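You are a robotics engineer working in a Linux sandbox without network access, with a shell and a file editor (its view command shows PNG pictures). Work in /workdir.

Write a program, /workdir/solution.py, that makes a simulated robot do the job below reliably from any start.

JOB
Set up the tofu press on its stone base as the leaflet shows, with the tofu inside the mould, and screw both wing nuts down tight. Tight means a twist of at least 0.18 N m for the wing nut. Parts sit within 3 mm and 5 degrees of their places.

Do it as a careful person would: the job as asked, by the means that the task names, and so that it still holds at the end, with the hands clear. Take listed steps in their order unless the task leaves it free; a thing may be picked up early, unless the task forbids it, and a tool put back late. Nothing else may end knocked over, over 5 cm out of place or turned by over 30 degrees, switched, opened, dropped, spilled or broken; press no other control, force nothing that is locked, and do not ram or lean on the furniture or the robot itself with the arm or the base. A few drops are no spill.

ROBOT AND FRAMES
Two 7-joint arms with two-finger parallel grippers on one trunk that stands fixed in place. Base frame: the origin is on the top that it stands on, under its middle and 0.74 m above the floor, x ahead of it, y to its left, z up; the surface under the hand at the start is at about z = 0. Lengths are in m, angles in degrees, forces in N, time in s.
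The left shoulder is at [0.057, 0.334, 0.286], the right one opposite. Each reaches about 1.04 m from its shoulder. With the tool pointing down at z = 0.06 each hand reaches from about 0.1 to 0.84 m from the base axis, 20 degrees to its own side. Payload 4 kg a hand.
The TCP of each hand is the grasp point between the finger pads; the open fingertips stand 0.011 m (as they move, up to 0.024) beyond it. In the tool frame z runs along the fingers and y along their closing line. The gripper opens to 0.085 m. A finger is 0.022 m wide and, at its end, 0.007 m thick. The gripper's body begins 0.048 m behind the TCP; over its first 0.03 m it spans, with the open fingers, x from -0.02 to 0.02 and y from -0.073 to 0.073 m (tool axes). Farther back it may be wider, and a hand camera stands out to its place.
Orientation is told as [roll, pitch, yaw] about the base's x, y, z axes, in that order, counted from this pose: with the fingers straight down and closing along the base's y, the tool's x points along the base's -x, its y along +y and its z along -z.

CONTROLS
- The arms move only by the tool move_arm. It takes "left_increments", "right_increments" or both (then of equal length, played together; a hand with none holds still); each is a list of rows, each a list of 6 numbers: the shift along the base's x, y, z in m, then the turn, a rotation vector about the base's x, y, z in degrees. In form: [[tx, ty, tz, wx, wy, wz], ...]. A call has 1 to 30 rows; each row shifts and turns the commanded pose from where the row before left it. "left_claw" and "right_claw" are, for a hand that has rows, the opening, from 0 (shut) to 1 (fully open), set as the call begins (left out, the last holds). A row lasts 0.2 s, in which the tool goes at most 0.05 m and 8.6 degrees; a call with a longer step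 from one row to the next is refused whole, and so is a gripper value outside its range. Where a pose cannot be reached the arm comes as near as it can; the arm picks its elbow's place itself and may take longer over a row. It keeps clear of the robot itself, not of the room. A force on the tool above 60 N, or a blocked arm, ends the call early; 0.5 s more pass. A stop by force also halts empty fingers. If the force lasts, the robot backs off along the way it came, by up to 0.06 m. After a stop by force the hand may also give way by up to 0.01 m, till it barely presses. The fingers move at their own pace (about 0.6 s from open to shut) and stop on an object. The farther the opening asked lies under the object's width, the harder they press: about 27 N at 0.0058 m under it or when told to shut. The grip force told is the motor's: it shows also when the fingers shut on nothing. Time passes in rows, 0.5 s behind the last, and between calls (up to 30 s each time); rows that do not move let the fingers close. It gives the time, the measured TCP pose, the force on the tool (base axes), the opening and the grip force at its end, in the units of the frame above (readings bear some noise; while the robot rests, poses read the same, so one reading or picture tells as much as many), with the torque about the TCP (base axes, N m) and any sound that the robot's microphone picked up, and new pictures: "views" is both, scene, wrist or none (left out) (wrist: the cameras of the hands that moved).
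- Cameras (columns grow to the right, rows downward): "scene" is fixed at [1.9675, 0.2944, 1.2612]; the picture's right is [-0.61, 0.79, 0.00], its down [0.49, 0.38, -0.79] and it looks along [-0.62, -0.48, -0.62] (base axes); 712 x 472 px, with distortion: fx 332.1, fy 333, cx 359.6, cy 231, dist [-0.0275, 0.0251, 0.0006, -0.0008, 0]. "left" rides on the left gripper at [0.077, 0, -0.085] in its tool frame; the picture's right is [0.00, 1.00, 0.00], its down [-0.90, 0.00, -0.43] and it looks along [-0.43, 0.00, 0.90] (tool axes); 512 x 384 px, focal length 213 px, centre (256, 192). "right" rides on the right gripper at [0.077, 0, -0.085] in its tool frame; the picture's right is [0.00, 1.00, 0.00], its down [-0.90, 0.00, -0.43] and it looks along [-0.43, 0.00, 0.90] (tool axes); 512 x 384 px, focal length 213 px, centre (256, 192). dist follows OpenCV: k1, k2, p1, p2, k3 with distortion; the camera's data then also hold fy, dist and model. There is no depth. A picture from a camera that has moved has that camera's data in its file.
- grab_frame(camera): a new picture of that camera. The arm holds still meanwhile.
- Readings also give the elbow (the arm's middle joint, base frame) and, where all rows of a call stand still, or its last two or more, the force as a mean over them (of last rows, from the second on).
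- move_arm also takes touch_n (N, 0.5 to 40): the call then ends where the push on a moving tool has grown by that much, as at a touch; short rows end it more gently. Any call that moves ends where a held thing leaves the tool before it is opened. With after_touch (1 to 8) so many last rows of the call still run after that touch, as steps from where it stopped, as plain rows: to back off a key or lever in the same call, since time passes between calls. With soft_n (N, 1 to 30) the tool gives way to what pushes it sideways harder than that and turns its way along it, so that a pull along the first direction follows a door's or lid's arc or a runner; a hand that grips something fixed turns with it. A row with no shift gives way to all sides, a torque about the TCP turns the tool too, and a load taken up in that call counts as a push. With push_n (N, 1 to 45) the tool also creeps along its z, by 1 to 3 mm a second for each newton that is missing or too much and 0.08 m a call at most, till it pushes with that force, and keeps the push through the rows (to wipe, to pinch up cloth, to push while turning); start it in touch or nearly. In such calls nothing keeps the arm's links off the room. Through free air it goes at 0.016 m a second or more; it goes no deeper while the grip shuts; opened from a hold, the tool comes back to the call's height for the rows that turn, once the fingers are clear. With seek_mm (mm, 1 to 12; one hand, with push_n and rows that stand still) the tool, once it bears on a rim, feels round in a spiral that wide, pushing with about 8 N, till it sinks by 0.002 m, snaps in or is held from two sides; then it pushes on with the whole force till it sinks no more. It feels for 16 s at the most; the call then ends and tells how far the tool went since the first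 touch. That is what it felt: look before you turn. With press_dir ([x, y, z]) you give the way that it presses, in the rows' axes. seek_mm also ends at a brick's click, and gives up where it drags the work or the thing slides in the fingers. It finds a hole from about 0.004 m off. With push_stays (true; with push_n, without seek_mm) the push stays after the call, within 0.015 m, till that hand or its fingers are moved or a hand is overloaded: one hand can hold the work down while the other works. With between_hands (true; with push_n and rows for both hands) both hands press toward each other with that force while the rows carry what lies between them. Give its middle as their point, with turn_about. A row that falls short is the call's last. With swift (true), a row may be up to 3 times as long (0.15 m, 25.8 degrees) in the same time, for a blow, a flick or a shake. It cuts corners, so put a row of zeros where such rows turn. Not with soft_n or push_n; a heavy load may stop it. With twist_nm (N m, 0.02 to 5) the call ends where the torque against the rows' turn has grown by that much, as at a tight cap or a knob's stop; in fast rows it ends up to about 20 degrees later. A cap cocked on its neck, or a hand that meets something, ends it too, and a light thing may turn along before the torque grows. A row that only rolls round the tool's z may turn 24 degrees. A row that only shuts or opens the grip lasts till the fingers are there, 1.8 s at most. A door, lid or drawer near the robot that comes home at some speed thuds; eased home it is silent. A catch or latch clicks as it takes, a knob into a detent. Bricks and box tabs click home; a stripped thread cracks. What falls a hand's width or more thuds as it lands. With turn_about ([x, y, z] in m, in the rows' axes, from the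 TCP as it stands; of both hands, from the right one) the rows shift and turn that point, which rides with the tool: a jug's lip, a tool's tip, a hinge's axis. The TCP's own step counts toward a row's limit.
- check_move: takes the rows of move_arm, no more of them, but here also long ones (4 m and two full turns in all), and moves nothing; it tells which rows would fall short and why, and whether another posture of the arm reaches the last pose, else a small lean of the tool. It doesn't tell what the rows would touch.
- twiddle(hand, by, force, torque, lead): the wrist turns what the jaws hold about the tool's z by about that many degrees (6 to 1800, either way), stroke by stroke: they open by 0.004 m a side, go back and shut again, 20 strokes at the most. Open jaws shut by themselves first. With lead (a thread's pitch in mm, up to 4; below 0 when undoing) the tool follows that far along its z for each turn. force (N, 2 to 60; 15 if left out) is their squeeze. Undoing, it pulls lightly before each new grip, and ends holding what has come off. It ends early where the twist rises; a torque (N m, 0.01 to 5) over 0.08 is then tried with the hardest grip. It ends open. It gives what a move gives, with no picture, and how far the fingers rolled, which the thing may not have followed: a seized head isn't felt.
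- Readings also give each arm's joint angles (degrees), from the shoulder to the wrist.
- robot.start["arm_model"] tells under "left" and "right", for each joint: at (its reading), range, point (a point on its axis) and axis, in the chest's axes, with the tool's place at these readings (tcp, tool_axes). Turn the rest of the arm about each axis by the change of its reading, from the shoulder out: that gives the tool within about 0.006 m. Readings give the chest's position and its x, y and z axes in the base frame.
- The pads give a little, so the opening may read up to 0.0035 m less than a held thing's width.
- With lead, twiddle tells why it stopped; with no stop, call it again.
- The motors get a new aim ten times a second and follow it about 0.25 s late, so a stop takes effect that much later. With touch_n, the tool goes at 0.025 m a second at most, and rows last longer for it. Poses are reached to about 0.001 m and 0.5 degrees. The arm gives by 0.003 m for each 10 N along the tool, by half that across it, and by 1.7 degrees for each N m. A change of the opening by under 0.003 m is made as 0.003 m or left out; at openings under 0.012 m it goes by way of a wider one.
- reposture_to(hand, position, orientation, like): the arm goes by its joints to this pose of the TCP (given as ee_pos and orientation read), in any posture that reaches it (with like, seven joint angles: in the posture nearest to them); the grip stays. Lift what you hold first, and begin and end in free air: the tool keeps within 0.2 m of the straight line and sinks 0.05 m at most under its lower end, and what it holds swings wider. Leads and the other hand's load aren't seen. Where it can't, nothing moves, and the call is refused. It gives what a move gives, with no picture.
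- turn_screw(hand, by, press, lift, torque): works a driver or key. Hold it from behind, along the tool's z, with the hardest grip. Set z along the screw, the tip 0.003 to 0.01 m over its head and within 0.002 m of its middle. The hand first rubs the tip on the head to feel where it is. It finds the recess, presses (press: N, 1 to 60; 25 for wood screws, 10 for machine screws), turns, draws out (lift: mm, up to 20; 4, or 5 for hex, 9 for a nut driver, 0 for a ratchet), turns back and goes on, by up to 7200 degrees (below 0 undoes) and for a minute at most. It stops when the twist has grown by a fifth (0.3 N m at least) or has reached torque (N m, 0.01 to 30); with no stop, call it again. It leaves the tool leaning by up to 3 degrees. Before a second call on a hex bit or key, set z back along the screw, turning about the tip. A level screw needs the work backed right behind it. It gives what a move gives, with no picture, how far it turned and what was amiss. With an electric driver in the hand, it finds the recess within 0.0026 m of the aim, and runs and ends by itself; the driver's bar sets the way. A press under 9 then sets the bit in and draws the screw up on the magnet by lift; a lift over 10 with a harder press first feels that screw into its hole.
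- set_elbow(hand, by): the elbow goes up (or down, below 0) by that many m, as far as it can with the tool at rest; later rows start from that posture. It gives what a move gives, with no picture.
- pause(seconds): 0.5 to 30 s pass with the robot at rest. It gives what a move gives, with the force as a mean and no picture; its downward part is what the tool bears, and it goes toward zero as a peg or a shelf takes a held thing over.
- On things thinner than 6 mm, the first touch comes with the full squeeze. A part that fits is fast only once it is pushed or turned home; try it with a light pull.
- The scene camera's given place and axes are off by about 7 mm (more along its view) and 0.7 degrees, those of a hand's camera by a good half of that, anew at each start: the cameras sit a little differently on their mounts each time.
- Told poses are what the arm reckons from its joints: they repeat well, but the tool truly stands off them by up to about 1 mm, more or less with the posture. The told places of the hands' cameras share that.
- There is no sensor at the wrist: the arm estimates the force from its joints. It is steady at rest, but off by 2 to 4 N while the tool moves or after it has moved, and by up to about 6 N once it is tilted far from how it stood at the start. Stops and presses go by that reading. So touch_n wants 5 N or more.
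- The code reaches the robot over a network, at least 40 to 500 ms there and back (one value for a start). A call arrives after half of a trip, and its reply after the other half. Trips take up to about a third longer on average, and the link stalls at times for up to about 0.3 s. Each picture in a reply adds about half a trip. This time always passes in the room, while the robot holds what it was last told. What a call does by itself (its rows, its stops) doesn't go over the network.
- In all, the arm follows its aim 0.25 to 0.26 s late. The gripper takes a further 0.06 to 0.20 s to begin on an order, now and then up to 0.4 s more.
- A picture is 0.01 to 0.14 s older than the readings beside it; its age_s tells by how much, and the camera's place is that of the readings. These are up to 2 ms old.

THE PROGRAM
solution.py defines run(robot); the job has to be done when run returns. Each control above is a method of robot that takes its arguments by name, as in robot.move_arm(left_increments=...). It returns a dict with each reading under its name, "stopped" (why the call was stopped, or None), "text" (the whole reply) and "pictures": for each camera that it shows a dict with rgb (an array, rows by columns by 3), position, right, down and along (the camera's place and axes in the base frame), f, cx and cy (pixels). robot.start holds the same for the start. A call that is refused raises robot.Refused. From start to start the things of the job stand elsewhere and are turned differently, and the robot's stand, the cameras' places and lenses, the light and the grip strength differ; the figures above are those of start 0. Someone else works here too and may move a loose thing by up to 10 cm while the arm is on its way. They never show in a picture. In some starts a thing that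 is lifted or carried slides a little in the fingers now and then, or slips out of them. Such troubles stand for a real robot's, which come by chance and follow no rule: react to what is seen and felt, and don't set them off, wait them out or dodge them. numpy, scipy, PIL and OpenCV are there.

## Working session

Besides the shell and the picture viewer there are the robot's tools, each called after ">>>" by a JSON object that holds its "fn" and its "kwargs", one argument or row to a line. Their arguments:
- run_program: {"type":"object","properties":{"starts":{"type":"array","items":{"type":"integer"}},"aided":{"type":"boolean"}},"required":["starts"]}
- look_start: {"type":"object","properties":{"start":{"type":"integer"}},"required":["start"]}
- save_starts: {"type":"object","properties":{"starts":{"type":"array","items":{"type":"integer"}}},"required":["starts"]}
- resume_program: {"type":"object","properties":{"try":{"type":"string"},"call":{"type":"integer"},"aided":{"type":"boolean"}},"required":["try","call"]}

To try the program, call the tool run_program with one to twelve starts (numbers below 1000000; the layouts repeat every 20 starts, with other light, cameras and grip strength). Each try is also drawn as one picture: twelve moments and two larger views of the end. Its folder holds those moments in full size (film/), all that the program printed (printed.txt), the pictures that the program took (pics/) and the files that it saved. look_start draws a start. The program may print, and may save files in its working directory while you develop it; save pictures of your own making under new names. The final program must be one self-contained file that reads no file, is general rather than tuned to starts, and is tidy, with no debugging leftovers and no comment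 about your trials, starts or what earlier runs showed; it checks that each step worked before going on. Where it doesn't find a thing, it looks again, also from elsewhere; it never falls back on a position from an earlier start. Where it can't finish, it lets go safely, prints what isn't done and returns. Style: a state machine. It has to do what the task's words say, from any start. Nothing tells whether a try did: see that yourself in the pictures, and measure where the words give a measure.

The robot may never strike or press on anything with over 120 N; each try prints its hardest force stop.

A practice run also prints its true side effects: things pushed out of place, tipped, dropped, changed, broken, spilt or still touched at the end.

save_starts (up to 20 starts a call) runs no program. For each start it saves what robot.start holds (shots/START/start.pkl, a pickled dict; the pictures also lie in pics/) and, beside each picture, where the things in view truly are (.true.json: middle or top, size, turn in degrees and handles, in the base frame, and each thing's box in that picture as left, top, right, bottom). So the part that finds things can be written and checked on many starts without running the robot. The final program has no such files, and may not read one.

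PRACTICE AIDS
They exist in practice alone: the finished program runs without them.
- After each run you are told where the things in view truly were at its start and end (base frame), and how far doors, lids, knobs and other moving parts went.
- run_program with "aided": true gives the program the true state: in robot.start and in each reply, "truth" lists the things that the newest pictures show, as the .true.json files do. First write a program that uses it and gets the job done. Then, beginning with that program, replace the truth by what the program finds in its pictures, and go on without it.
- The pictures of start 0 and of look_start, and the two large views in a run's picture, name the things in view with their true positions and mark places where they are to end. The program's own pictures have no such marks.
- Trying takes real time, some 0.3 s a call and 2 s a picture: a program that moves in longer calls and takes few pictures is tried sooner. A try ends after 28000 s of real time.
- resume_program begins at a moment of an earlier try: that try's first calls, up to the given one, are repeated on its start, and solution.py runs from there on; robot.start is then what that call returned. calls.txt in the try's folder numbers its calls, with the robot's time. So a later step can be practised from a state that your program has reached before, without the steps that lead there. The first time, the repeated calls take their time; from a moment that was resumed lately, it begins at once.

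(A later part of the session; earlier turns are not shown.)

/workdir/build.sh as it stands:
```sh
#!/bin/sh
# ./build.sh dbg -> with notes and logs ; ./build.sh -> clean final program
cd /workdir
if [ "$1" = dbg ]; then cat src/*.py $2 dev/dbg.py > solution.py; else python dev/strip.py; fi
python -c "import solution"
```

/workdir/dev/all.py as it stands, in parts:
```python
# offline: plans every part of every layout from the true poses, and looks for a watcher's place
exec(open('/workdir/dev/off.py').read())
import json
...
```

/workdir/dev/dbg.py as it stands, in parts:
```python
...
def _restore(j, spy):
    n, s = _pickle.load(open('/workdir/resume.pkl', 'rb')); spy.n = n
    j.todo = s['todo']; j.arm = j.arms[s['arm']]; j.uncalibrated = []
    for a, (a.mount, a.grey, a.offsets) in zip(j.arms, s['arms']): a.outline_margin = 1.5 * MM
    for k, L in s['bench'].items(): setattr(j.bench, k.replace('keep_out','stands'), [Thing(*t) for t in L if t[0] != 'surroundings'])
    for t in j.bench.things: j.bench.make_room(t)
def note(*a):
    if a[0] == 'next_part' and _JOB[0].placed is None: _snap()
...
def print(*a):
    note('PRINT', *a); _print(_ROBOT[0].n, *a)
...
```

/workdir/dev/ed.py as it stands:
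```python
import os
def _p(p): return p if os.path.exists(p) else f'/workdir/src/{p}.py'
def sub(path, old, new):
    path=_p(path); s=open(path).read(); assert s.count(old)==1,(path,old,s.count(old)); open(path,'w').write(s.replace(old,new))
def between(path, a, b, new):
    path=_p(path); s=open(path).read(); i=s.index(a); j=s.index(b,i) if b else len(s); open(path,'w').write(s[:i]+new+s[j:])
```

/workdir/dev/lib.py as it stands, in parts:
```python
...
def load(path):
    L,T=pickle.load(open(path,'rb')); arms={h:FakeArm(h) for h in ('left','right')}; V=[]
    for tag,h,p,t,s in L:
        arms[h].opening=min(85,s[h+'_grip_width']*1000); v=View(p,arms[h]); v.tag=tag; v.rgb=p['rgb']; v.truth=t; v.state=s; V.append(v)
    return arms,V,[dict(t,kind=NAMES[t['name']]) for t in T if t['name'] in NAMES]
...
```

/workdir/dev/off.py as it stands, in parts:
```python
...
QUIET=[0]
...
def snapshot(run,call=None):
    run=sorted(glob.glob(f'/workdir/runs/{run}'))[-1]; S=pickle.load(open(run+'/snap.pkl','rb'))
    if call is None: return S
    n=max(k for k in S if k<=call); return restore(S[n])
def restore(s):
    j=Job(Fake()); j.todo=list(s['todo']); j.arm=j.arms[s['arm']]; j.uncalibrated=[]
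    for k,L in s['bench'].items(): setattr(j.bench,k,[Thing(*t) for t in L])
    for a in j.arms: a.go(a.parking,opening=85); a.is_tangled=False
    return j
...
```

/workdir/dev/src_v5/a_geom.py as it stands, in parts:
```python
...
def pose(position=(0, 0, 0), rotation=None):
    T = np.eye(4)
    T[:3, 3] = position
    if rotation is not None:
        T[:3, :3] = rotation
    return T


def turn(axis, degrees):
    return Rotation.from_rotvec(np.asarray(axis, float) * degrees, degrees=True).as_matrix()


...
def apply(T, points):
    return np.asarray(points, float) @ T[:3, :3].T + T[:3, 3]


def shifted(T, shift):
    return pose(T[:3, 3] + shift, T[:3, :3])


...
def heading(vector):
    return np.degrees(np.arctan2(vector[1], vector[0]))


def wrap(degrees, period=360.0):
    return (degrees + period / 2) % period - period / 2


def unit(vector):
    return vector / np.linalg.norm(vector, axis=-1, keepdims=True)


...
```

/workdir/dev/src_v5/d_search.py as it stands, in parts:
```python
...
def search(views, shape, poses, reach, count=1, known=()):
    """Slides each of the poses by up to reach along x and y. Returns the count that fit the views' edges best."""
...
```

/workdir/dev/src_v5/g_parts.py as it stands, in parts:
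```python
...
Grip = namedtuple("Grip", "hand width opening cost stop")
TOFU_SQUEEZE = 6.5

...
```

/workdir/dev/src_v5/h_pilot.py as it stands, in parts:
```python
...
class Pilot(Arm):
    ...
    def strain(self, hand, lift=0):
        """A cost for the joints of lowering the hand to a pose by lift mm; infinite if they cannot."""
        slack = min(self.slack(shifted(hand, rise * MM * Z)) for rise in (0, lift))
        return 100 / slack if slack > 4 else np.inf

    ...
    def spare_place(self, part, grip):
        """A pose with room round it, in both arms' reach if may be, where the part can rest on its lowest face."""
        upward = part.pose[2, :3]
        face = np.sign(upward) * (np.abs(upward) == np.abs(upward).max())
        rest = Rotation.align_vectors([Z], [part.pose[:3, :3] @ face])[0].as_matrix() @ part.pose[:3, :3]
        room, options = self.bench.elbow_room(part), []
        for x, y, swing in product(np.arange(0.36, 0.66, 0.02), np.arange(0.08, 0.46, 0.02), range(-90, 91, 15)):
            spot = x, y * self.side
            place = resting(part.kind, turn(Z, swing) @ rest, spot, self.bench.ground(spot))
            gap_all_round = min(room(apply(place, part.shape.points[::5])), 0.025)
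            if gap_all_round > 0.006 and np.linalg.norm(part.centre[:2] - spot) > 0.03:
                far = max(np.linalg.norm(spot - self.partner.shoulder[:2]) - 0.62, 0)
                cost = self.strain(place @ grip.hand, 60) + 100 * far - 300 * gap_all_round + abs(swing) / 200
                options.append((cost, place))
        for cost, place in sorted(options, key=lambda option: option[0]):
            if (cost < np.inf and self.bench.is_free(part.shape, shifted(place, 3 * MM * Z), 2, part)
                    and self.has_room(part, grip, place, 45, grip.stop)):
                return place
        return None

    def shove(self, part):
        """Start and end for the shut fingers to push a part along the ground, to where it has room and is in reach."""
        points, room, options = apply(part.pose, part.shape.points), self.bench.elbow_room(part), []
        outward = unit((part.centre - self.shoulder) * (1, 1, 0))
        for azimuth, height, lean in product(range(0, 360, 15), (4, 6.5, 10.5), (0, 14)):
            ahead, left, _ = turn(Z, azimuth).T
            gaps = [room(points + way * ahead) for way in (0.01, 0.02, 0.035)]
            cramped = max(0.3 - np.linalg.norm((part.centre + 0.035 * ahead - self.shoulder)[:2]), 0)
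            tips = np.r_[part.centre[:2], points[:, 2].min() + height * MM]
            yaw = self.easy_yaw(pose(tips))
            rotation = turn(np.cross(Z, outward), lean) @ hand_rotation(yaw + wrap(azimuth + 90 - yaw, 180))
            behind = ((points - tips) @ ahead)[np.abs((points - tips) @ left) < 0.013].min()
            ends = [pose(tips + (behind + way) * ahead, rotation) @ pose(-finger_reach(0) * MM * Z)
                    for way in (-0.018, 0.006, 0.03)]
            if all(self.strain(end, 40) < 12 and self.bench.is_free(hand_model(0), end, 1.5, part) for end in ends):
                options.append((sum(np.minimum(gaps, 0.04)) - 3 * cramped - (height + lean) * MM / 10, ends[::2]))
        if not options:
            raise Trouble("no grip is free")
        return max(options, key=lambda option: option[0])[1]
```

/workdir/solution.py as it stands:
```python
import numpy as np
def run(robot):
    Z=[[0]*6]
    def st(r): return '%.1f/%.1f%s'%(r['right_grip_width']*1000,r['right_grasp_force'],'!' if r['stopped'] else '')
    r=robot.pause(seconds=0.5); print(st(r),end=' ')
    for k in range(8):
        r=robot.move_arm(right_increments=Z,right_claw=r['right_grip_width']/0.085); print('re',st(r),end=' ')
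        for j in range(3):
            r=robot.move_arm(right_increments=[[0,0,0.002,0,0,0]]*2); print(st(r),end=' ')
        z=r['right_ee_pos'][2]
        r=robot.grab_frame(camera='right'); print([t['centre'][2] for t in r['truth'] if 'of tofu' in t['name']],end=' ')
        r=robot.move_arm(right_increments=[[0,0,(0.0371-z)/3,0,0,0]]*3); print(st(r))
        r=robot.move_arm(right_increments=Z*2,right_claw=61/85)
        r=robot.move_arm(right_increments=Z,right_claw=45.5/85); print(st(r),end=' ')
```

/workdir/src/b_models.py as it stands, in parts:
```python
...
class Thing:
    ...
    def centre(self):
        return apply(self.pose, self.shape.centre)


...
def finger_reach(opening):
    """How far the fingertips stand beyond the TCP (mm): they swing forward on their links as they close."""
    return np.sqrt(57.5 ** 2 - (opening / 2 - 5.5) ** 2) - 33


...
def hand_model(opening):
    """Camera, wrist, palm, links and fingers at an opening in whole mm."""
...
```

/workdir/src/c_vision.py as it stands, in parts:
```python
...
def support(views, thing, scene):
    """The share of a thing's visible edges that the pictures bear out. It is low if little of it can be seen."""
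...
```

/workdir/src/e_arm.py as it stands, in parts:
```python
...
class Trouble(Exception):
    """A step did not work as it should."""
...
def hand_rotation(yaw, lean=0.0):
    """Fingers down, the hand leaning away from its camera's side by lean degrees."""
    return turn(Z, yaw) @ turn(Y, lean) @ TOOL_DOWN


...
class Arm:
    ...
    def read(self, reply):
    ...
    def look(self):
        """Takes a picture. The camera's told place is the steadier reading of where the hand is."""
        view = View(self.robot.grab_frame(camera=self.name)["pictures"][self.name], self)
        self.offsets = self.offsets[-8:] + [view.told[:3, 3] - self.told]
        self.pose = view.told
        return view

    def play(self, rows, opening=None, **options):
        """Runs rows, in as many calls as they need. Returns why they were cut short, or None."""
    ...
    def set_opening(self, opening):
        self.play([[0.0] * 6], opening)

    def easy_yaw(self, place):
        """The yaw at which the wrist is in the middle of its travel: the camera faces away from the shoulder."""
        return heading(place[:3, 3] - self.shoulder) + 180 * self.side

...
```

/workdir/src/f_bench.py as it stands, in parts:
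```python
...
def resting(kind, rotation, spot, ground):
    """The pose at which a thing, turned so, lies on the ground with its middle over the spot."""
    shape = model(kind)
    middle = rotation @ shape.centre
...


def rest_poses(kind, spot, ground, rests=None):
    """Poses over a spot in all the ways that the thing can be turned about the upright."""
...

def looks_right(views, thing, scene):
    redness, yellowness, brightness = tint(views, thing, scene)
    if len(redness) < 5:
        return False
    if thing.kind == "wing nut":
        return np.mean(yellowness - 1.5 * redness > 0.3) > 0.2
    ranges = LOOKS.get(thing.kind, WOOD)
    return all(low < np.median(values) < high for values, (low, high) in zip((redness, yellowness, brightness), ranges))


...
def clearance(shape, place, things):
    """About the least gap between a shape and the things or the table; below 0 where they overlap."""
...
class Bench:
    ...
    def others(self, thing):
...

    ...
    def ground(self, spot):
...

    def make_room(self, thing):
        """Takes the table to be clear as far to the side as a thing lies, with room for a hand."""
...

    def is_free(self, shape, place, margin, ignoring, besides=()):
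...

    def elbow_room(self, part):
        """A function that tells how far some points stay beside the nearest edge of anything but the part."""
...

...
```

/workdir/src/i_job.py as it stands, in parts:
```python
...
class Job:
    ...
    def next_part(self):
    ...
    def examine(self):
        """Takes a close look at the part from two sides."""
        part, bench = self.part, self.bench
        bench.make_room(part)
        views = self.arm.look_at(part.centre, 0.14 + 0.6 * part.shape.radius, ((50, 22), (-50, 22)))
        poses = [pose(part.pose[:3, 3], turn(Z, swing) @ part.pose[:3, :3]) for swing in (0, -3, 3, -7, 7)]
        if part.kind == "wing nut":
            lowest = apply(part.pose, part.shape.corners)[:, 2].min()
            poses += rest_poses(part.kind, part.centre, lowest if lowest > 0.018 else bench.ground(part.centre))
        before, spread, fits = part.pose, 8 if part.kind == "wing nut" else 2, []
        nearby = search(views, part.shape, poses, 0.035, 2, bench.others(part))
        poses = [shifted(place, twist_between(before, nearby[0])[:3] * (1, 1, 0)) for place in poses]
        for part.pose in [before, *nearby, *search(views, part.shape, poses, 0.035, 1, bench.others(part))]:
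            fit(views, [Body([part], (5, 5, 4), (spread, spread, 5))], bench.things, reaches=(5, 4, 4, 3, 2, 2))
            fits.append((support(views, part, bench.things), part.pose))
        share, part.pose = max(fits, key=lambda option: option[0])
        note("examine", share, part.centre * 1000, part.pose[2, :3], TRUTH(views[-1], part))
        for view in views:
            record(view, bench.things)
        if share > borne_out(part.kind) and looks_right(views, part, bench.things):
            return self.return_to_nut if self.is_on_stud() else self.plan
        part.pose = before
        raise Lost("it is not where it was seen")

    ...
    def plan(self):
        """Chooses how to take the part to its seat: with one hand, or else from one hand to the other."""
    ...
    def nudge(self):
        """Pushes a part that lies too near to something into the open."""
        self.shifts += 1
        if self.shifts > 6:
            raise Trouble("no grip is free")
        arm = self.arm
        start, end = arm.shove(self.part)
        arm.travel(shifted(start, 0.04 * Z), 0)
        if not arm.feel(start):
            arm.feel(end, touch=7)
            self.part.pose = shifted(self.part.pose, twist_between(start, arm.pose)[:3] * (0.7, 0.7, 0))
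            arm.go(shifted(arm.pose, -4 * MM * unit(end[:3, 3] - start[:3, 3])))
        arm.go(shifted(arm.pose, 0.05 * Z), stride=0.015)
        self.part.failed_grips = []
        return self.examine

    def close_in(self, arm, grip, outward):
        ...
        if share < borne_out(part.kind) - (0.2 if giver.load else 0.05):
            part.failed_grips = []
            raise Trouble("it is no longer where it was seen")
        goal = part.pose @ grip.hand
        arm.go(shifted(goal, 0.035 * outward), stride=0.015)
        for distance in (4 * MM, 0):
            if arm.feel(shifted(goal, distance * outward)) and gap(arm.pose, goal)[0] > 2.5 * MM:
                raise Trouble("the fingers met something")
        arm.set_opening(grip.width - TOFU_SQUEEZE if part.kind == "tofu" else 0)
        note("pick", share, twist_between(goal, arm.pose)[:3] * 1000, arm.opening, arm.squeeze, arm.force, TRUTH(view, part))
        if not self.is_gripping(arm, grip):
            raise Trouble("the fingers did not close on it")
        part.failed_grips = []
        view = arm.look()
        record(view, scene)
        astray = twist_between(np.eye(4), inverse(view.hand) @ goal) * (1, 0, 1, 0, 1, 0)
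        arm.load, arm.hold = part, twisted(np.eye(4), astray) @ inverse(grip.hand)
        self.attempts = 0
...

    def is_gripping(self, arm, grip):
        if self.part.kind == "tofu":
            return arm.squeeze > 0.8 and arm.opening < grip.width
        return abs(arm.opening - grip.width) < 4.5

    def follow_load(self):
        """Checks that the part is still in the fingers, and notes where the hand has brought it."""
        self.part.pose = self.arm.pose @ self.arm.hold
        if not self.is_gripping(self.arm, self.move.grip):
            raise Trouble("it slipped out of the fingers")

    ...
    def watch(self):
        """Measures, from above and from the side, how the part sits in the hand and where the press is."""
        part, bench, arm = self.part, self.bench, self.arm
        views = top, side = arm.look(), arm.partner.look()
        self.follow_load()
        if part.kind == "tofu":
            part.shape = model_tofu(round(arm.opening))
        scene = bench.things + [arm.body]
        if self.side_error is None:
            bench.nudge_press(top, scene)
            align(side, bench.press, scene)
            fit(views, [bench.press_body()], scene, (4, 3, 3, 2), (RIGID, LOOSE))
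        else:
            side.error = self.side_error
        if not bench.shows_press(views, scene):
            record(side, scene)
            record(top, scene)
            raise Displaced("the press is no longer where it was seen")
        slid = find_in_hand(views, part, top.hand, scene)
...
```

View /workdir/v/s.png

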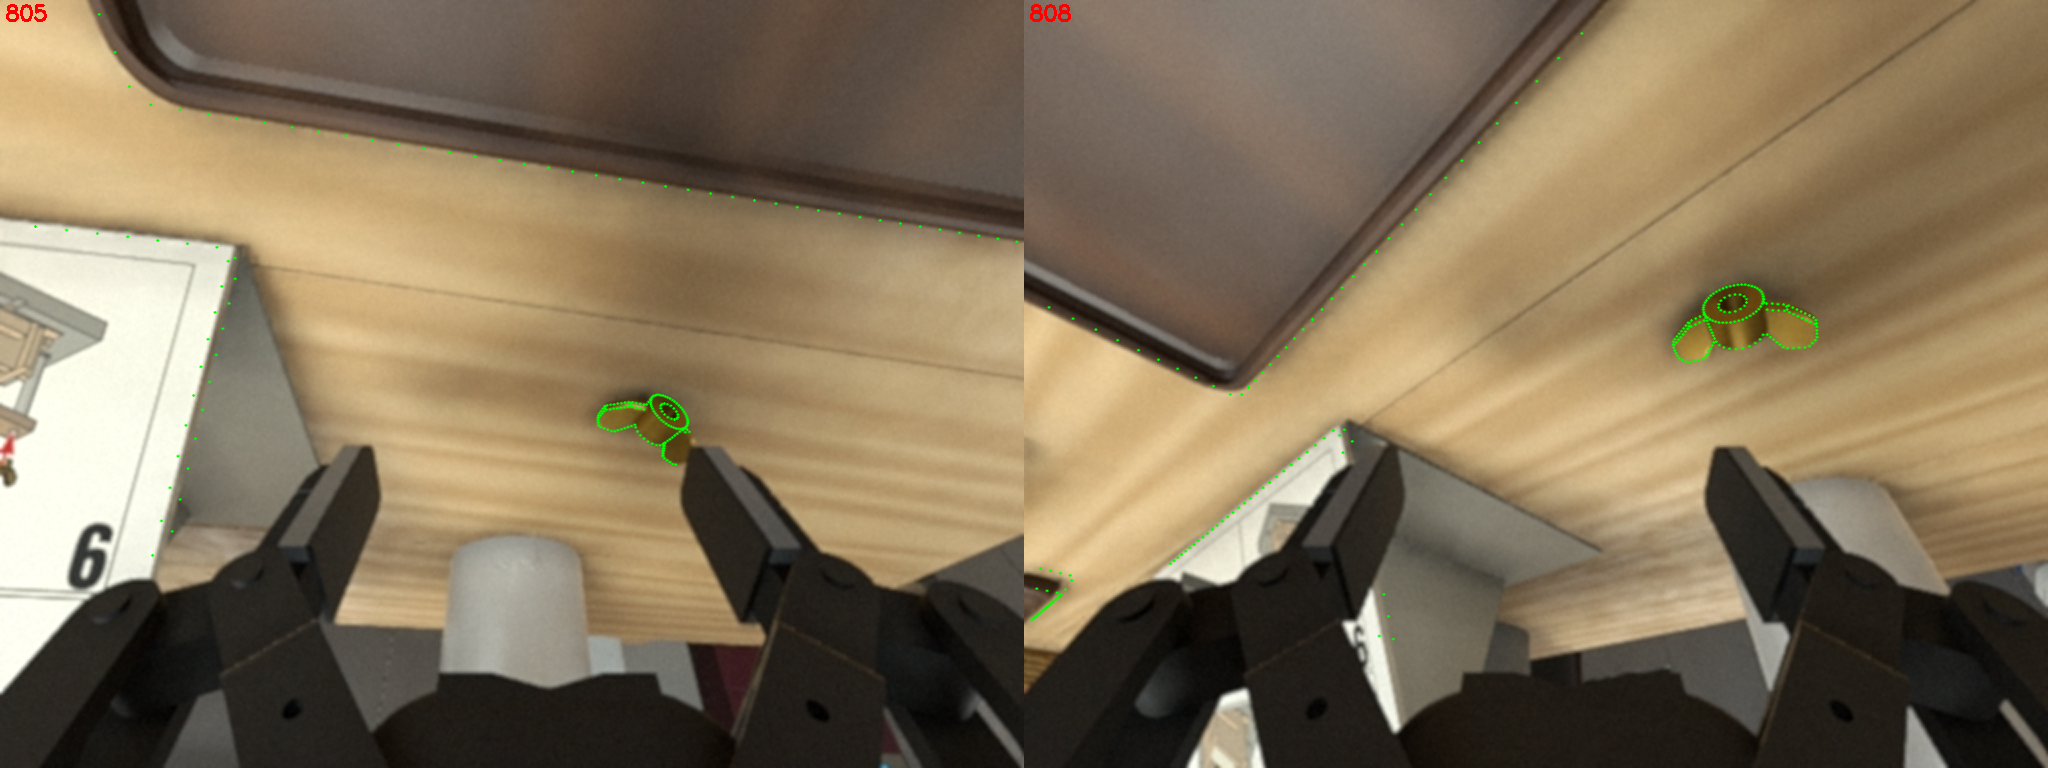

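```bash
cd /workdir; cp -r src dev/src_v6; cat > /tmp/e.py <<'EOF'
exec(open('/workdir/dev/ed.py').read())
between('h_pilot','    def shove(self, part):',None,'''    def shove(self, part):
        """Start and end for the shut fingers to push a part along the ground, to where it has room and is in reach."""
        points, room, options = apply(part.pose, part.shape.points), self.bench.elbow_room(part), []
        yaw, fingers = self.easy_yaw(pose(part.centre)), hand_model(0)
        leans = [(0, 0), *product((14, 28, 40), range(0, 360, 45))]
        for azimuth in range(0, 360, 15):
            ahead, left, _ = turn(Z, azimuth).T
            cramped = max(0.32 - np.linalg.norm((part.centre + 0.035 * ahead - self.shoulder)[:2]), 0)
            merit = sum(min(room(points + way * ahead), 0.04) for way in (0.01, 0.02, 0.035)) - 3 * cramped
            behind = ((points - part.centre) @ ahead)[np.abs((points - part.centre) @ left) < 0.013].min()
            for height, (lean, toward) in product((4, 6.5, 10.5), leans):
                tips = np.r_[part.centre[:2], points[:, 2].min() + height * MM]
                rotation = turn(turn(Z, toward) @ X, lean) @ hand_rotation(yaw + wrap(azimuth + 90 - yaw, 180))
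                ends = [pose(tips + (behind + way) * ahead, rotation) @ pose(-finger_reach(0) * MM * Z)
                        for way in (-0.018, 0.006, 0.03)]
                options.append((merit - (height + 3 * lean) * MM / 10, ends))
        for _, ends in sorted(options, key=lambda option: -option[0]):
            if (all(self.strain(end, 40) < 8 and self.bench.is_free(fingers, end, 1.5, part) for end in ends)
                    and clearance(fingers, ends[0], [part]) > 1.5 * MM):
                return ends[::2]
        raise Trouble("no grip is free")
''')
between('h_pilot','        upward = part.pose[2, :3]\n','        room, options = self.bench.elbow_room(part), []\n        for x, y, swing','        rest = on_its_face(part.pose)\n')
sub('f_bench','''def looks_right(''','''def on_its_face(place):
    """The rotation nearest to that of a pose at which one of its axes is upright."""
    upward = np.abs(place[2, :3])
    axis = place[:3, :3] @ (np.sign(place[2, :3]) * (upward == upward.max()))
    return Rotation.align_vectors([Z], [axis])[0].as_matrix() @ place[:3, :3]


def looks_right(''')
between('i_job','        poses = [pose(part.pose[:3, 3], turn(Z, swing) @ part.pose[:3, :3]) for swing in (0, -3, 3, -7, 7)]','        before, spread, fits','''        poses = [pose(part.pose[:3, 3], turn(Z, swing) @ part.pose[:3, :3]) for swing in (0, -3, 3, -7, 7)]
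        lowest = apply(part.pose, part.shape.corners)[:, 2].min()
        if part.kind == "wing nut":
            poses += rest_poses(part.kind, part.centre, lowest if lowest > 0.018 else bench.ground(part.centre))
''')
sub('i_job','''        for part.pose in [before, *nearby, *search(views, part.shape, poses, 0.035, 1, bench.others(part))]:
''','''        nearby += search(views, part.shape, poses, 0.035, 1, bench.others(part))
        level = resting(part.kind, on_its_face(nearby[-1]), apply(nearby[-1], part.shape.centre), max(lowest, 0))
        for part.pose in [before, *nearby, level]:
''')
sub('i_job','''        arm.set_opening(grip.width - TOFU_SQUEEZE if part.kind == "tofu" else 0)
''','''        if part.kind == "tofu":
            arm.set_opening(grip.width - TOFU_SQUEEZE - min(self.troubles, 2) * 0.7)
            arm.set_opening(arm.opening)
        else:
            arm.set_opening(0)
''')
between('i_job','    def is_gripping(self, arm, grip):','    def follow_load','''    def is_gripping(self, arm, grip):
        """The opening tells for hard parts. For the tofu the squeeze tells, but is light enough to need a second look."""
        if self.part.kind != "tofu":
            return abs(arm.opening - grip.width) < 4.5
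        for _ in range(3):
            if arm.squeeze < 0.7:
                arm.play([[0.0] * 6])
        return arm.squeeze >= 0.7 and arm.opening < grip.width

''')
sub('g_parts','TOFU_SQUEEZE = 6.5','TOFU_SQUEEZE = 6.0')
EOF
python /tmp/e.py; sed -n '/^def search/,/^def /p' src/d_search.py | head -70; cat dev/lib.py | head -30
```

```text
def search(views, shape, poses, reach, count=1, known=()):
    """Slides each of the poses by up to reach along x and y. Returns the count that fit the views' edges best."""
    spot = poses[0][:2, 3]
    finest = min(np.linalg.norm(view.camera[:3, 3] - poses[0][:3, 3]) / view.focal for view in views)
    cell = max(0.8 * finest, shape.radius / 55)
    slide = int(reach / cell)
    margin = int((2.2 * shape.radius + 0.02) / cell) if shape.radius < 0.05 else int(1.4 * shape.radius / cell)
    floor = max(apply(place, shape.corners)[:, 2].min() for place in poses)
    plans = [Plan(view, spot, slide + margin, cell, view.masked(known, floor)) for view in views]
    best = np.full((2 * slide + 1,) * 2, -np.inf, np.float32)
    which = np.zeros(best.shape, int)
    for number, place in enumerate(poses):
        score = sum(slide_score(plan, shape, place, slide) for plan in plans)
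        which[score > best] = number
        best = np.maximum(best, score)
    found = []
    for _ in range(count):
        row, column = np.unravel_index(best.argmax(), best.shape)
        found.append(shifted(poses[which[row, column]], np.array([column - slide, row - slide, 0]) * cell))
        cv2.circle(best, (int(column), int(row)), int(0.016 / cell), -1e6, -1)
    return found


def slide_score(plan, shape, place, slide):
import glob,pickle,time,sys
exec(''.join(open(f).read() for f in sorted(glob.glob('/workdir/src/*.py'))))
np.set_printoptions(precision=2,suppress=True,linewidth=170)
class FakeArm:
    def __init__(s,name): s.name=name; s.mount=CAMERA; s.outline_margin=8*MM; s.opening=85
NAMES={'stone press base':'base','drain board':'drain board','block of tofu':'tofu','pressing board':'pressing board','round pressure block':'block','press crossbar':'crossbar','long mould board':'long board','short mould board':'short board','wing nut':'wing nut','mould board tray':'tray','tofu tray':'tray','tofu press leaflet':'leaflet'}
def load(path):
    L,T=pickle.load(open(path,'rb')); arms={h:FakeArm(h) for h in ('left','right')}; V=[]
    for tag,h,p,t,s in L:
        arms[h].opening=min(85,s[h+'_grip_width']*1000); v=View(p,arms[h]); v.tag=tag; v.rgb=p['rgb']; v.truth=t; v.state=s; V.append(v)
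    return arms,V,[dict(t,kind=NAMES[t['name']]) for t in T if t['name'] in NAMES]
def draw(v,things,scale=3,scene=None,crop=True,hand=False,col=(0,255,0)):
    im=cv2.resize(np.ascontiguousarray(v.rgb[:,:,::-1]),None,fx=scale,fy=scale,interpolation=cv2.INTER_CUBIC); A=[]
    for t in things:
        i=v.visible_edges(t,scene or things)
        if len(i): A.append(v.project(apply(t.pose,t.shape.points[i]))[0])
    if hand:
        sh=Shape(v.hand_shape.solids[2:],spacing=2); A.append(v.project(apply(v.hand,sh.points[v.facing_edges(sh,v.hand)]))[0].clip(-5,600))
    if not A: return im
    p=(np.vstack(A)+.5)*scale-.5
    for a in p: cv2.circle(im,tuple(np.round(a*8).astype(int)),6,col,-1,cv2.LINE_AA,3)
    if not crop: return im
    lo=np.maximum(p.min(0)-30,0).astype(int); hi=(p.max(0)+30).astype(int)
    return im[lo[1]:hi[1],lo[0]:hi[0]]
def tile(ims,W=2000):
    rows=[];cur=[];w=0
    for im in ims:
        if w+im.shape[1]>W and cur: rows.append(cur);cur=[];w=0
        cur.append(im);w+=im.shape[1]
    rows.append(cur); WW=max(sum(i.shape[1] for i in r) for r in rows); out=[]
```

```bash
cd /workdir; cat > /tmp/e.py <<'EOF'
exec(open('/workdir/dev/ed.py').read())
sub('i_job','''        for part.pose in [before, *nearby, level]:
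''','''        for part.pose, bonus in [(level, 0.03), *((place, 0) for place in [before, *nearby])]:
''')
sub('i_job','fits.append((support(views, part, bench.things), part.pose))','fits.append((support(views, part, bench.things) + bonus, part.pose))')
sub('dev/off.py',"    for a in j.arms: a.go(a.parking","    for t in j.bench.things: j.bench.make_room(t)\n    for a in j.arms: a.go(a.parking")
EOF
python /tmp/e.py; cat > dev/t3.py <<'EOF'
exec(open('/workdir/dev/off.py').read())
S=snapshot('037_start64'); rng=np.random.default_rng(int(sys.argv[1]))
for trial in range(int(sys.argv[2])):
    j=restore(S[808]); nut=j.bench.loose[0]
    side=rng.choice([-1,1]); spot=(rng.uniform(.16,.30), side*rng.uniform(.16,.46))
    if trial==0: spot=nut.centre[:2]
    else: nut.pose=resting('wing nut',turn(Z,rng.uniform(0,360))@RESTS['wing nut'][0],spot,j.bench.ground(spot))
    if not j.bench.is_free(nut.shape,shifted(nut.pose,2*MM*Z),0.5,nut): continue
    j.bench.make_room(nut); out=[np.int32(nut.centre[:2]*1000).tolist()]; t=time.time()
    for k in range(8):
        j.next_part(); QUIET[0]+=1; st=j.plan(); QUIET[0]-=1
        if st.__name__=='pick':
            out.append([(m.arm.name[0],m.purpose,m.grip.cost) for m in j.moves])
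            if j.moves[0].purpose!=PUT_DOWN: break
            nut.pose=j.goal; j.shifts+=1; continue
        try: a,b=j.arm.shove(nut)
        except Trouble as e: out.append('FAIL'); break
        d=unit(b[:3,3]-a[:3,3])*.028; nut.pose=shifted(nut.pose,d); out.append((int(heading(d)),int(np.degrees(np.arccos(-a[2,2]))+.5))); j.shifts+=1
    print(out,'%.0fs'%(time.time()-t))
EOF
timeout 550 python dev/t3.py 0 24
```

```text
[[162, 403], (30, 40), (30, 40), (0, 28), (0, 28), (15, 28), (15, 14), (0, 14), (-14, 0)] 2s
[[262, 323], (-14, 28), (-14, 14), (180, 14), [('r', 'pass on', 6), ('l', 'fit', 0)]] 4s
[[235, -249], [('r', 'pass on', 2), ('l', 'fit', 0)]] 1s
[[177, -361], [('l', 'pass on', 2), ('r', 'fit', 0)]] 1s
[[246, -275], [('l', 'pass on', 2), ('r', 'fit', 0)]] 1s
[[255, 355], (14, 28), (14, 28), 'FAIL'] 3s
[[214, 200], 'FAIL'] 2s
[[203, 305], [('r', 'pass on', 6), ('l', 'fit', 0)]] 1s
[[290, 267], [('l', 'pass on', 2), ('r', 'fit', 0)]] 1s
[[243, -261], [('r', 'pass on', 2), ('l', 'fit', 0)]] 1s
[[284, -228], (30, 14), (14, 14), (-45, 0), (-45, 0), [('r', 'pass on', 2), ('l', 'fit', 0)]] 3s
[[276, -396], (-45, 14), [('r', 'pass on', 7), ('l', 'fit', 0)]] 1s
[[223, 398], [('r', 'pass on', 2), ('l', 'fit', 0)]] 1s
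[[167, -281], [('l', 'pass on', 6), ('r', 'fit', 0)]] 1s
[[241, 249], [('r', 'pass on', 6), ('l', 'fit', 0)]] 1s
[[187, -442], (-59, 28), (-14, 28), (0, 28), (0, 14), (-14, 14), (-30, 14), (0, 0), (0, 0)] 2s
[[293, -309], [('r', 'pass on', 2), ('l', 'fit', 0)]] 1s
[[266, 309], [('l', 'pass on', 2), ('r', 'fit', 0)]] 1s
```

```bash
cd /workdir; ./n 037_start64 625 672 "$(cat X)|stray|stroke|slides|twists" | cut -c1-200 | head -30; ls shots | tr '\n' ' '; python - <<'EOF'
import pickle,numpy as np
pics,log=pickle.load(open('/workdir/runs/037_start64/log.pkl','rb'))
last=None
for n in sorted(pics):
    T=[t for t in (pics[n][2] or []) if t['name']=='wing nut' and t['centre'][1]<-0.2]
    if T:
        c=np.int32(np.array(T[0]['centre'])*1000)
        if last is None or np.abs(c-last).max()>2: print(n,c); last=c
EOF
```

```text
 629 INSPECT crossbar 0.79 [-0.56 0.38 -0.4] [0.7 -0.12 -0.08] T[-1 0 2]/0
 635 examine 0.59 [340.38 159.46 11.87] [-0.31 0.95 -0.05] T[0 0 2]/90
 635 nudge wing nut
 647 examine 0.54 [358.26 192.48 10.08] [-0.19 0.98 0.02] T[0 1 4]/90
 647 plan [('left', 'pass on', 2, 53, [440, 268, 101]), ('right', 'fit', 0, 41, [615, -46, 140])]
 654 pick 0.53 [-0.09 -0.5 -0.06] 19.30 39.80 [-0.9 -1.2 0.7] T[-1 1 4]/90
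 658 take_over wing nut
 666 pick 0.59 [-0.09 -0.82 0.75] 43.60 40.10 [-2.3 2. -0.4] T[-2 0 2]/44
0 1 10 11 12 13 14 15 16 17 18 19 2 3 4 5 6 7 8 9 5 [ 258 -300    9]
805 [ 234 -357    9]
```

```bash
cd /workdir; python - <<'EOF'
import pickle,numpy as np,json,glob
for s in (4,):
    for f in sorted(glob.glob(f'shots/{s}/pics/*scene.true.json')):
        J=json.load(open(f)); J=J['things'] if isinstance(J,dict) and 'things' in J else J
        for t in J: print(s,t['name'],np.int32(np.array(t.get('centre',t.get('top')))*1000))
# all moves of loose things seen in logs before first pick
import os
for d in sorted(glob.glob('runs/03[57]_start*')):
    s=int(d.split('start')[1])
    if not os.path.exists(d+'/log.pkl'): continue
    J=json.load(open(sorted(glob.glob(f'shots/{s%20}/pics/*scene.true.json'))[0])); J=J['things'] if isinstance(J,dict) and 'things' in J else J
    pics,log=pickle.load(open(d+'/log.pkl','rb')); seen={}
    for n in sorted(pics):
        if n>58: break
        for t in pics[n][2] or []:
            c=np.array(t['centre']); ref=[np.array(u['centre']) for u in J if u['name']==t['name']]
            if ref and min(np.linalg.norm(c-r) for r in ref)>0.01: seen.setdefault(t['name'],(n,np.int32(c*1000).tolist(),int(1000*min(np.linalg.norm(c-r) for r in ref))))
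    print(d[5:],seen)
EOF
```

```text
4 stone press base [513 -23  76]
4 drain board [ 570 -319   19]
4 block of tofu [ 459 -372   23]
4 pressing board [ 378 -374   24]
4 round pressure block [ 453 -252   23]
4 press crossbar [475 350  20]
4 long mould board [490 230  35]
4 short mould board [590 230  35]
4 long mould board [440 230  35]
4 short mould board [540 230  35]
4 wing nut [ 258 -300    9]
4 wing nut [340 160  14]
4 tofu tray [ 490 -321    7]
4 mould board tray [475 265   9]
4 tofu press leaflet [184   1 133]
035_start15 {}
035_start16 {}
035_start17 {}
035_start3 {}
035_start44 {}
035_start45 {}
035_start6 {}
035_start8 {}
037_start16 {}
037_start26 {}
037_start40 {}
037_start41 {}
037_start62 {}
037_start64 {}
037_start65 {}
037_start67 {}
```

```bash
cd /workdir; python - <<'EOF'
import pickle,numpy as np,json,glob,os
for s in range(20):
    J=json.load(open(sorted(glob.glob(f'shots/{s}/pics/*scene.true.json'))[0])); J=J['things'] if isinstance(J,dict) and 'things' in J else J
    o=[]
    for t in J:
        c=np.array(t['centre']); d=np.hypot(c[0]-.057,abs(c[1])-.334)
        if d<.31 and 'tray' not in t['name']: o.append((t['name'][:9],np.int32(c[:2]*1000).tolist(),int(d*1000)))
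    print(s,o)
print()
for d in sorted(glob.glob('runs/0[23]*_start*')):
    s=int(d.split('start')[1])
    if not os.path.exists(d+'/log.pkl') or not os.path.exists(d+'/notes.txt'): continue
    J=json.load(open(sorted(glob.glob(f'shots/{s%20}/pics/*scene.true.json'))[0])); J=J['things'] if isinstance(J,dict) and 'things' in J else J
    try: pics,log=pickle.load(open(d+'/log.pkl','rb')); assert isinstance(pics,dict)
    except Exception: continue
    seen={}
    picks=[(int(l.split()[0]),l) for l in open(d+'/notes.txt',errors='ignore') if " pick ['" in l or " nudge ['" in l]
    N={'stone press base':'zzz','drain board':'drain board','block of tofu':'tofu','pressing board':'pressing board','round pressure block':'block','press crossbar':'crossbar','long mould board':'long board','short mould board':'short board','wing nut':'wing nut'}
    for n in sorted(pics):
        for t in pics[n][2] or []:
            k=N.get(t['name'],'zzz'); first=min([c for c,l in picks if k in l] or [9999])
            c=np.array(t['centre']); ref=[np.array(u['centre']) for u in J if u['name']==t['name']]
            if n<=first and ref and min(np.linalg.norm(c-r) for r in ref)>0.012: seen.setdefault(t['name'],(n,np.int32(c*1000).tolist(),int(1000*min(np.linalg.norm(c-r) for r in ref))))
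    if seen: print(d[5:],seen)
EOF
```

```text
0 [('wing nut', [342, 364], 286)]
1 [('round pre', [317, -356], 260)]
2 [('pressing ', [287, -287], 234)]
3 []
4 [('wing nut', [258, -300], 203)]
5 [('pressing ', [296, -265], 248), ('wing nut', [298, 286], 245)]
6 [('wing nut', [346, -295], 291)]
7 []
8 [('wing nut', [335, -337], 278), ('patchwork', [321, 483], 303)]
9 [('wing nut', [272, -292], 219), ('wing nut', [340, 326], 283)]
10 [('wing nut', [301, -316], 244)]
11 [('wing nut', [342, 308], 286)]
12 [('wing nut', [325, -330], 268), ('wing nut', [320, 262], 272)]
13 [('wing nut', [307, -191], 288)]
14 [('pressing ', [335, -372], 280), ('patchwork', [320, 483], 302)]
15 [('wing nut', [269, -324], 212)]
16 [('wing nut', [343, -218], 308), ('wing nut', [358, 304], 302)]
17 []
18 [('round pre', [300, -370], 245)]
19 [('pressing ', [303, -262], 256)]

020_start1 {'drain board': (480, [501, 11, 36], 304), 'block of tofu': (480, [501, 12, 56], 336), 'pressing board': (480, [501, 11, 93], 351), 'round pressure block': (480, [500, 11, 102], 418), 'press crossbar': (480, [501, 10, 128], 405), 'long mould board': (480, [508, 44, 60], 238), 'short mould board': (480, [554, -2, 60], 285)}
021_start1 {'drain board': (480, [501, 11, 36], 304), 'pressing board': (480, [501, 11, 93], 351), 'round pressure block': (480, [500, 11, 102], 418), 'press crossbar': (480, [501, 10, 128], 405), 'long mould board': (480, [508, 44, 60], 238), 'short mould board': (480, [554, -2, 60], 285), 'block of tofu': (625, [501, 12, 56], 336)}
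022_start1 {'drain board': (480, [501, 11, 36], 304), 'pressing board': (480, [501, 11, 93], 351), 'round pressure block': (480, [500, 11, 102], 418), 'press crossbar': (480, [501, 10, 128], 405), 'long mould board': (480, [508, 44, 60], 238), 'short mould board': (480, [554, -2, 60], 285), 'block of tofu': (545, [501, 12, 56], 336)}
023_start1 {'drain board': (480, [501, 11, 36], 304), 'pressing board': (480, [501, 11, 93], 351), 'round pressure block': (480, [500, 11, 102], 418), 'press crossbar': (480, [501, 10, 128], 405), 'long mould board': (480, [508, 44, 60], 238), 'short mould board': (480, [554, -2, 60], 285)}
024_start1 {'drain board': (480, [501, 11, 36], 304), 'pressing board': (480, [501, 11, 93], 351), 'round pressure block': (480, [500, 11, 102], 418), 'press crossbar': (480, [501, 10, 128], 405), 'long mould board': (480, [508, 44, 60], 238), 'short mould board': (480, [554, -2, 60], 285)}
025_start6 {'pressing board': (369, [428, -374, 24], 47)}
028_start7 {'drain board': (532, [515, 17, 36], 313), 'block of tofu': (532, [515, 18, 56], 355), 'pressing board': (532, [516, 17, 93], 376), 'round pressure block': (532, [516, 16, 102], 236), 'long mould board': (532, [496, -11, 60], 292), 'short mould board': (532, [561, -15, 60], 297)}
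029_start7 {'drain board': (150, [515, 17, 36], 313), 'block of tofu': (150, [515, 18, 56], 355)}
030_start3 {'stone press base': (925, [512, 24, 76], 13)}
032_start13 {'pressing board': (436, [474, -272, 24], 62)}
032_start18 {'pressing board': (482, [497, -336, 24], 61)}
035_start15 {'pressing board': (435, [410, -337, 24], 57)}
035_start8 {'pressing board': (481, [488, -408, 24], 67)}
037_start16 {'round pressure block': (436, [456, -185, 23], 17)}
037_start40 {'pressing board': (454, [406, -228, 24], 54)}
037_start67 {'press crossbar': (392, [498, 401, 20], 27), 'wing nut': (392, [413, 212, 14], 23), 'mould board tray': (392, [499, 316, 9], 26)}
```

```bash
cd /workdir; grep -n "surroundings\|leaflet" src/b_models.py; cat > /tmp/t.py <<'EOF'
exec(open('/workdir/dev/off.py').read())
S=snapshot('037_start64')
for spot in ((.31,.369),(.214,.2),(.2346,-.3584)):
  for yaw in (0,60,120):
    j=restore(S[808]); nut=j.bench.loose[0]
    nut.pose=resting('wing nut',turn(Z,yaw)@RESTS['wing nut'][0],spot,j.bench.ground(spot)); j.bench.make_room(nut)
    j.next_part(); t=time.time()
    print(spot,[(t.kind,round(1000*clearance(nut.shape,shifted(nut.pose,2*MM*Z),[t]),1)) for t in j.bench.things if t is not nut and clearance(nut.shape,shifted(nut.pose,.002*Z),[t])<.0019], end=' ')
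    try: a,b=j.arm.shove(nut); print(heading(b[:3,3]-a[:3,3]), a[:3,2],time.time()-t)
    except Trouble: print('FAIL',time.time()-t)
print([(t.kind,t.centre) for t in j.bench.furnishings])
EOF
python /tmp/t.py
```

```text
58:def model_leaflet():
75:    "leaflet": model_leaflet,
78:    "surroundings": lambda: Shape([box(span(900), span(400), (0, 80))], spacing=30),
(0.31, 0.369) [('tray', np.float64(-2.0))] FAIL 2.35380220413208
(0.31, 0.369) [('tray', np.float64(1.1))] FAIL 2.24640154838562
(0.31, 0.369) [('tray', np.float64(-3.8))] FAIL 2.232118606567383
(0.214, 0.2) [] FAIL 1.6114320755004883
(0.214, 0.2) [] FAIL 1.6744499206542969
(0.214, 0.2) [] FAIL 1.603165864944458
(0.2346, -0.3584) [] -14.999999999999977 [-0.47  0.   -0.88] 0.1470654010772705
(0.2346, -0.3584) [] -15.00000000000005 [-0.33  0.33 -0.88] 0.17189693450927734
(0.2346, -0.3584) [] -14.999999999999982 [-0.33  0.33 -0.88] 0.16265201568603516
[('leaflet', array([0.2 , 0.  , 0.14])), ('tray', array([ 0.49, -0.32,  0.  ])), ('tray', array([0.48, 0.26, 0.  ]))]
```

```bash
cd /workdir; sed -i 's/product((4, 6.5, 10.5), leans)/product((4, 6.5, 10.5, 15), leans)/' src/h_pilot.py; sed -i 's/if self.shifts > 6:/if self.shifts > 8:/' src/i_job.py; ./n 037_start67 310 552 "$(cat X)|stray|stroke|slides|twists|watch" | cut -c1-170 | head -70
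```

```text
 310 examine 0.76 [639.12 279.83 34.7] [-0. 0.01 1.] T[1 0 0]/0
 310 plan [('left', 'fit', 5, 51, [469, 48, 29])]
 317 pick 0.95 [0.25 -0.6 0.59] 10.10 32.60 [-2.5 -2.3 2.5] T[0 -1 0]/0
 321 stop: stopped in row 5 (left hand): the held thing left the tool; the commanded pose is now the measured one
 321 PRINT short board: the left hand did not reach its goal (stopped in row 5 (left hand): the held thing left the tool; the commanded pose is now the measured one)
 323 look_nearby short board
 338 examine 0.88 [618.27 290.03 30.12] [0. 0.89 0.46] T[1 0 1]/63
 338 nudge short board
 350 examine 0.86 [615.35 301.17 30.49] [0. 0.89 0.46] T[1 1 1]/63
 350 nudge short board
 362 examine 0.82 [609.9 306.23 30.34] [0. 0.88 0.47] T[1 1 1]/63
 362 plan [('left', 'pass on', (12.875), 25, [462, 262, 89]), ('right', 'fit', 4, 72, [469, 48, 29])]
 363 check: left hand would fall short: row 4 (row 4: joint 6 at its end (1 is at the shoulder); short by 0.002 m and 3.0 degrees; no clear posture reaches the last pose 
 364 check: left hand would fall short: row 5 (row 5: joint 6 at its end (1 is at the shoulder); short by 0.003 m and 3.0 degrees; no clear posture reaches the last pose 
 365 check: left hand would fall short: row 5 (row 5: joint 6 at its end (1 is at the shoulder); short by 0.003 m and 2.0 degrees; no clear posture reaches the last pose 
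 365 RISE left [10.1 40.1 10.5 88.1 -5.2 50. -46.9]
 367 check: left hand would fall short: row 3, 4, 5 (row 3: joint 6 at its end (1 is at the shoulder); short by 0.006 m and 11.0 degrees; no clear posture reaches the las
 368 check: left hand would fall short: row 4, 5, 6 (row 4: joint 6 at its end (1 is at the shoulder); short by 0.004 m and 4.0 degrees; no clear posture reaches the last
 369 check: left hand would fall short: row 5, 6 (row 5: joint 6 at its end (1 is at the shoulder); short by 0.054 m and 34.0 degrees; no clear posture reaches the last p
 369 UNTANGLE left [7.7 31.1 11.4 54.7 -5.8 94.6 -46.]
 369 RISE left [7.7 31.1 11.4 54.7 -5.8 94.6 -46.]
 372 check: left hand would fall short: row 2, 3 (row 2: joint 6 at its end (1 is at the shoulder); short by 0.113 m and 11.0 degrees; no clear posture reaches the last p
 373 check: left hand would fall short: row 3, 4 (row 3: joint 6 at its end (1 is at the shoulder); short by 0.066 m and 16.0 degrees; no clear posture reaches the last p
 374 check: left hand would fall short: row 3, 4 (row 3: joint 6 at its end (1 is at the shoulder); short by 0.066 m and 19.0 degrees; no clear posture reaches the last p
 374 PRINT short board: the left arm finds no way to its goal
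 380 examine 0.89 [610.19 306.33 30.43] [0. 0.89 0.46] T[1 1 1]/63
 380 plan [('left', 'pass on', (12.875), 25, [462, 262, 89]), ('right', 'fit', 4, 72, [469, 48, 29])]
 387 pick 0.88 [-1.4 -0.05 -2.24] 0.00 23.10 [-0.8 -0.6 -0.1] T[0 0 1]/63
 387 PRINT short board: the fingers did not close on it
 395 examine 0.42 [575.32 317.2 32.72] [0.02 0.88 0.47] T[7 0 0]/32
 395 PRINT short board: it is not where it was seen
 395 look_nearby short board
 410 examine 0.33 [659.63 260.5 104.93] [0.41 0.03 0.91] T[-78 56 -72]/32
 410 PRINT short board: it is not where it was seen
 410 look_nearby short board
 425 examine 0.63 [560.18 281.02 35.1] [-0.01 -0.14 0.99] T[1 0 0]/9
 425 plan [('left', 'fit', 5, 51, [469, 48, 29])]
 432 pick 0.94 [2.1 0.17 1.63] 19.10 32.60 [0.8 -0.4 5.2] T[1 0 0]/9
 432 PRINT short board: the fingers did not close on it
 440 examine 0.63 [559.18 281.09 34.74] [-0.01 -0.14 0.99] T[1 0 0]/9
 440 plan [('left', 'fit', 5, 51, [469, 48, 29])]
 445 PRINT short board: the fingers met something
 453 examine 0.62 [559.3 280.92 34.68] [-0.01 -0.14 0.99] T[1 0 0]/9
 453 plan [('left', 'fit', 4, 28, [558, -15, 29])]
 459 PRINT short board: the fingers met something
 467 examine 0.63 [559.41 281.2 34.98] [-0. -0.14 0.99] T[1 0 0]/9
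 467 plan [('left', 'fit', 4, 28, [558, -15, 29])]
 474 pick 0.97 [-0.39 0.2 3.82] 10.10 32.60 [-2.5 0.8 10.2] T[1 -1 0]/9
 482 spot [483 -145 239] [0.37 0.65 -0.66]
 526 BLOCKED 2.28
 543 INSPECT short board 0.80 [1.22 1.16 -0.17] [-0.5 -0.49 0.19] T[1 0 1]/0
 549 examine 0.26 [611.58 284.32 35.05] [-0. -0.02 1.] T[-45 34 -14]/90
 549 PRINT short board: it is not where it was seen
 549 look_nearby short board
```

```bash
cd /workdir; rm -f resume.pkl; ./build.sh dbg; df -h . | tail -1
```

```text
/dev/vda        252G   15G   67G  19% /
```

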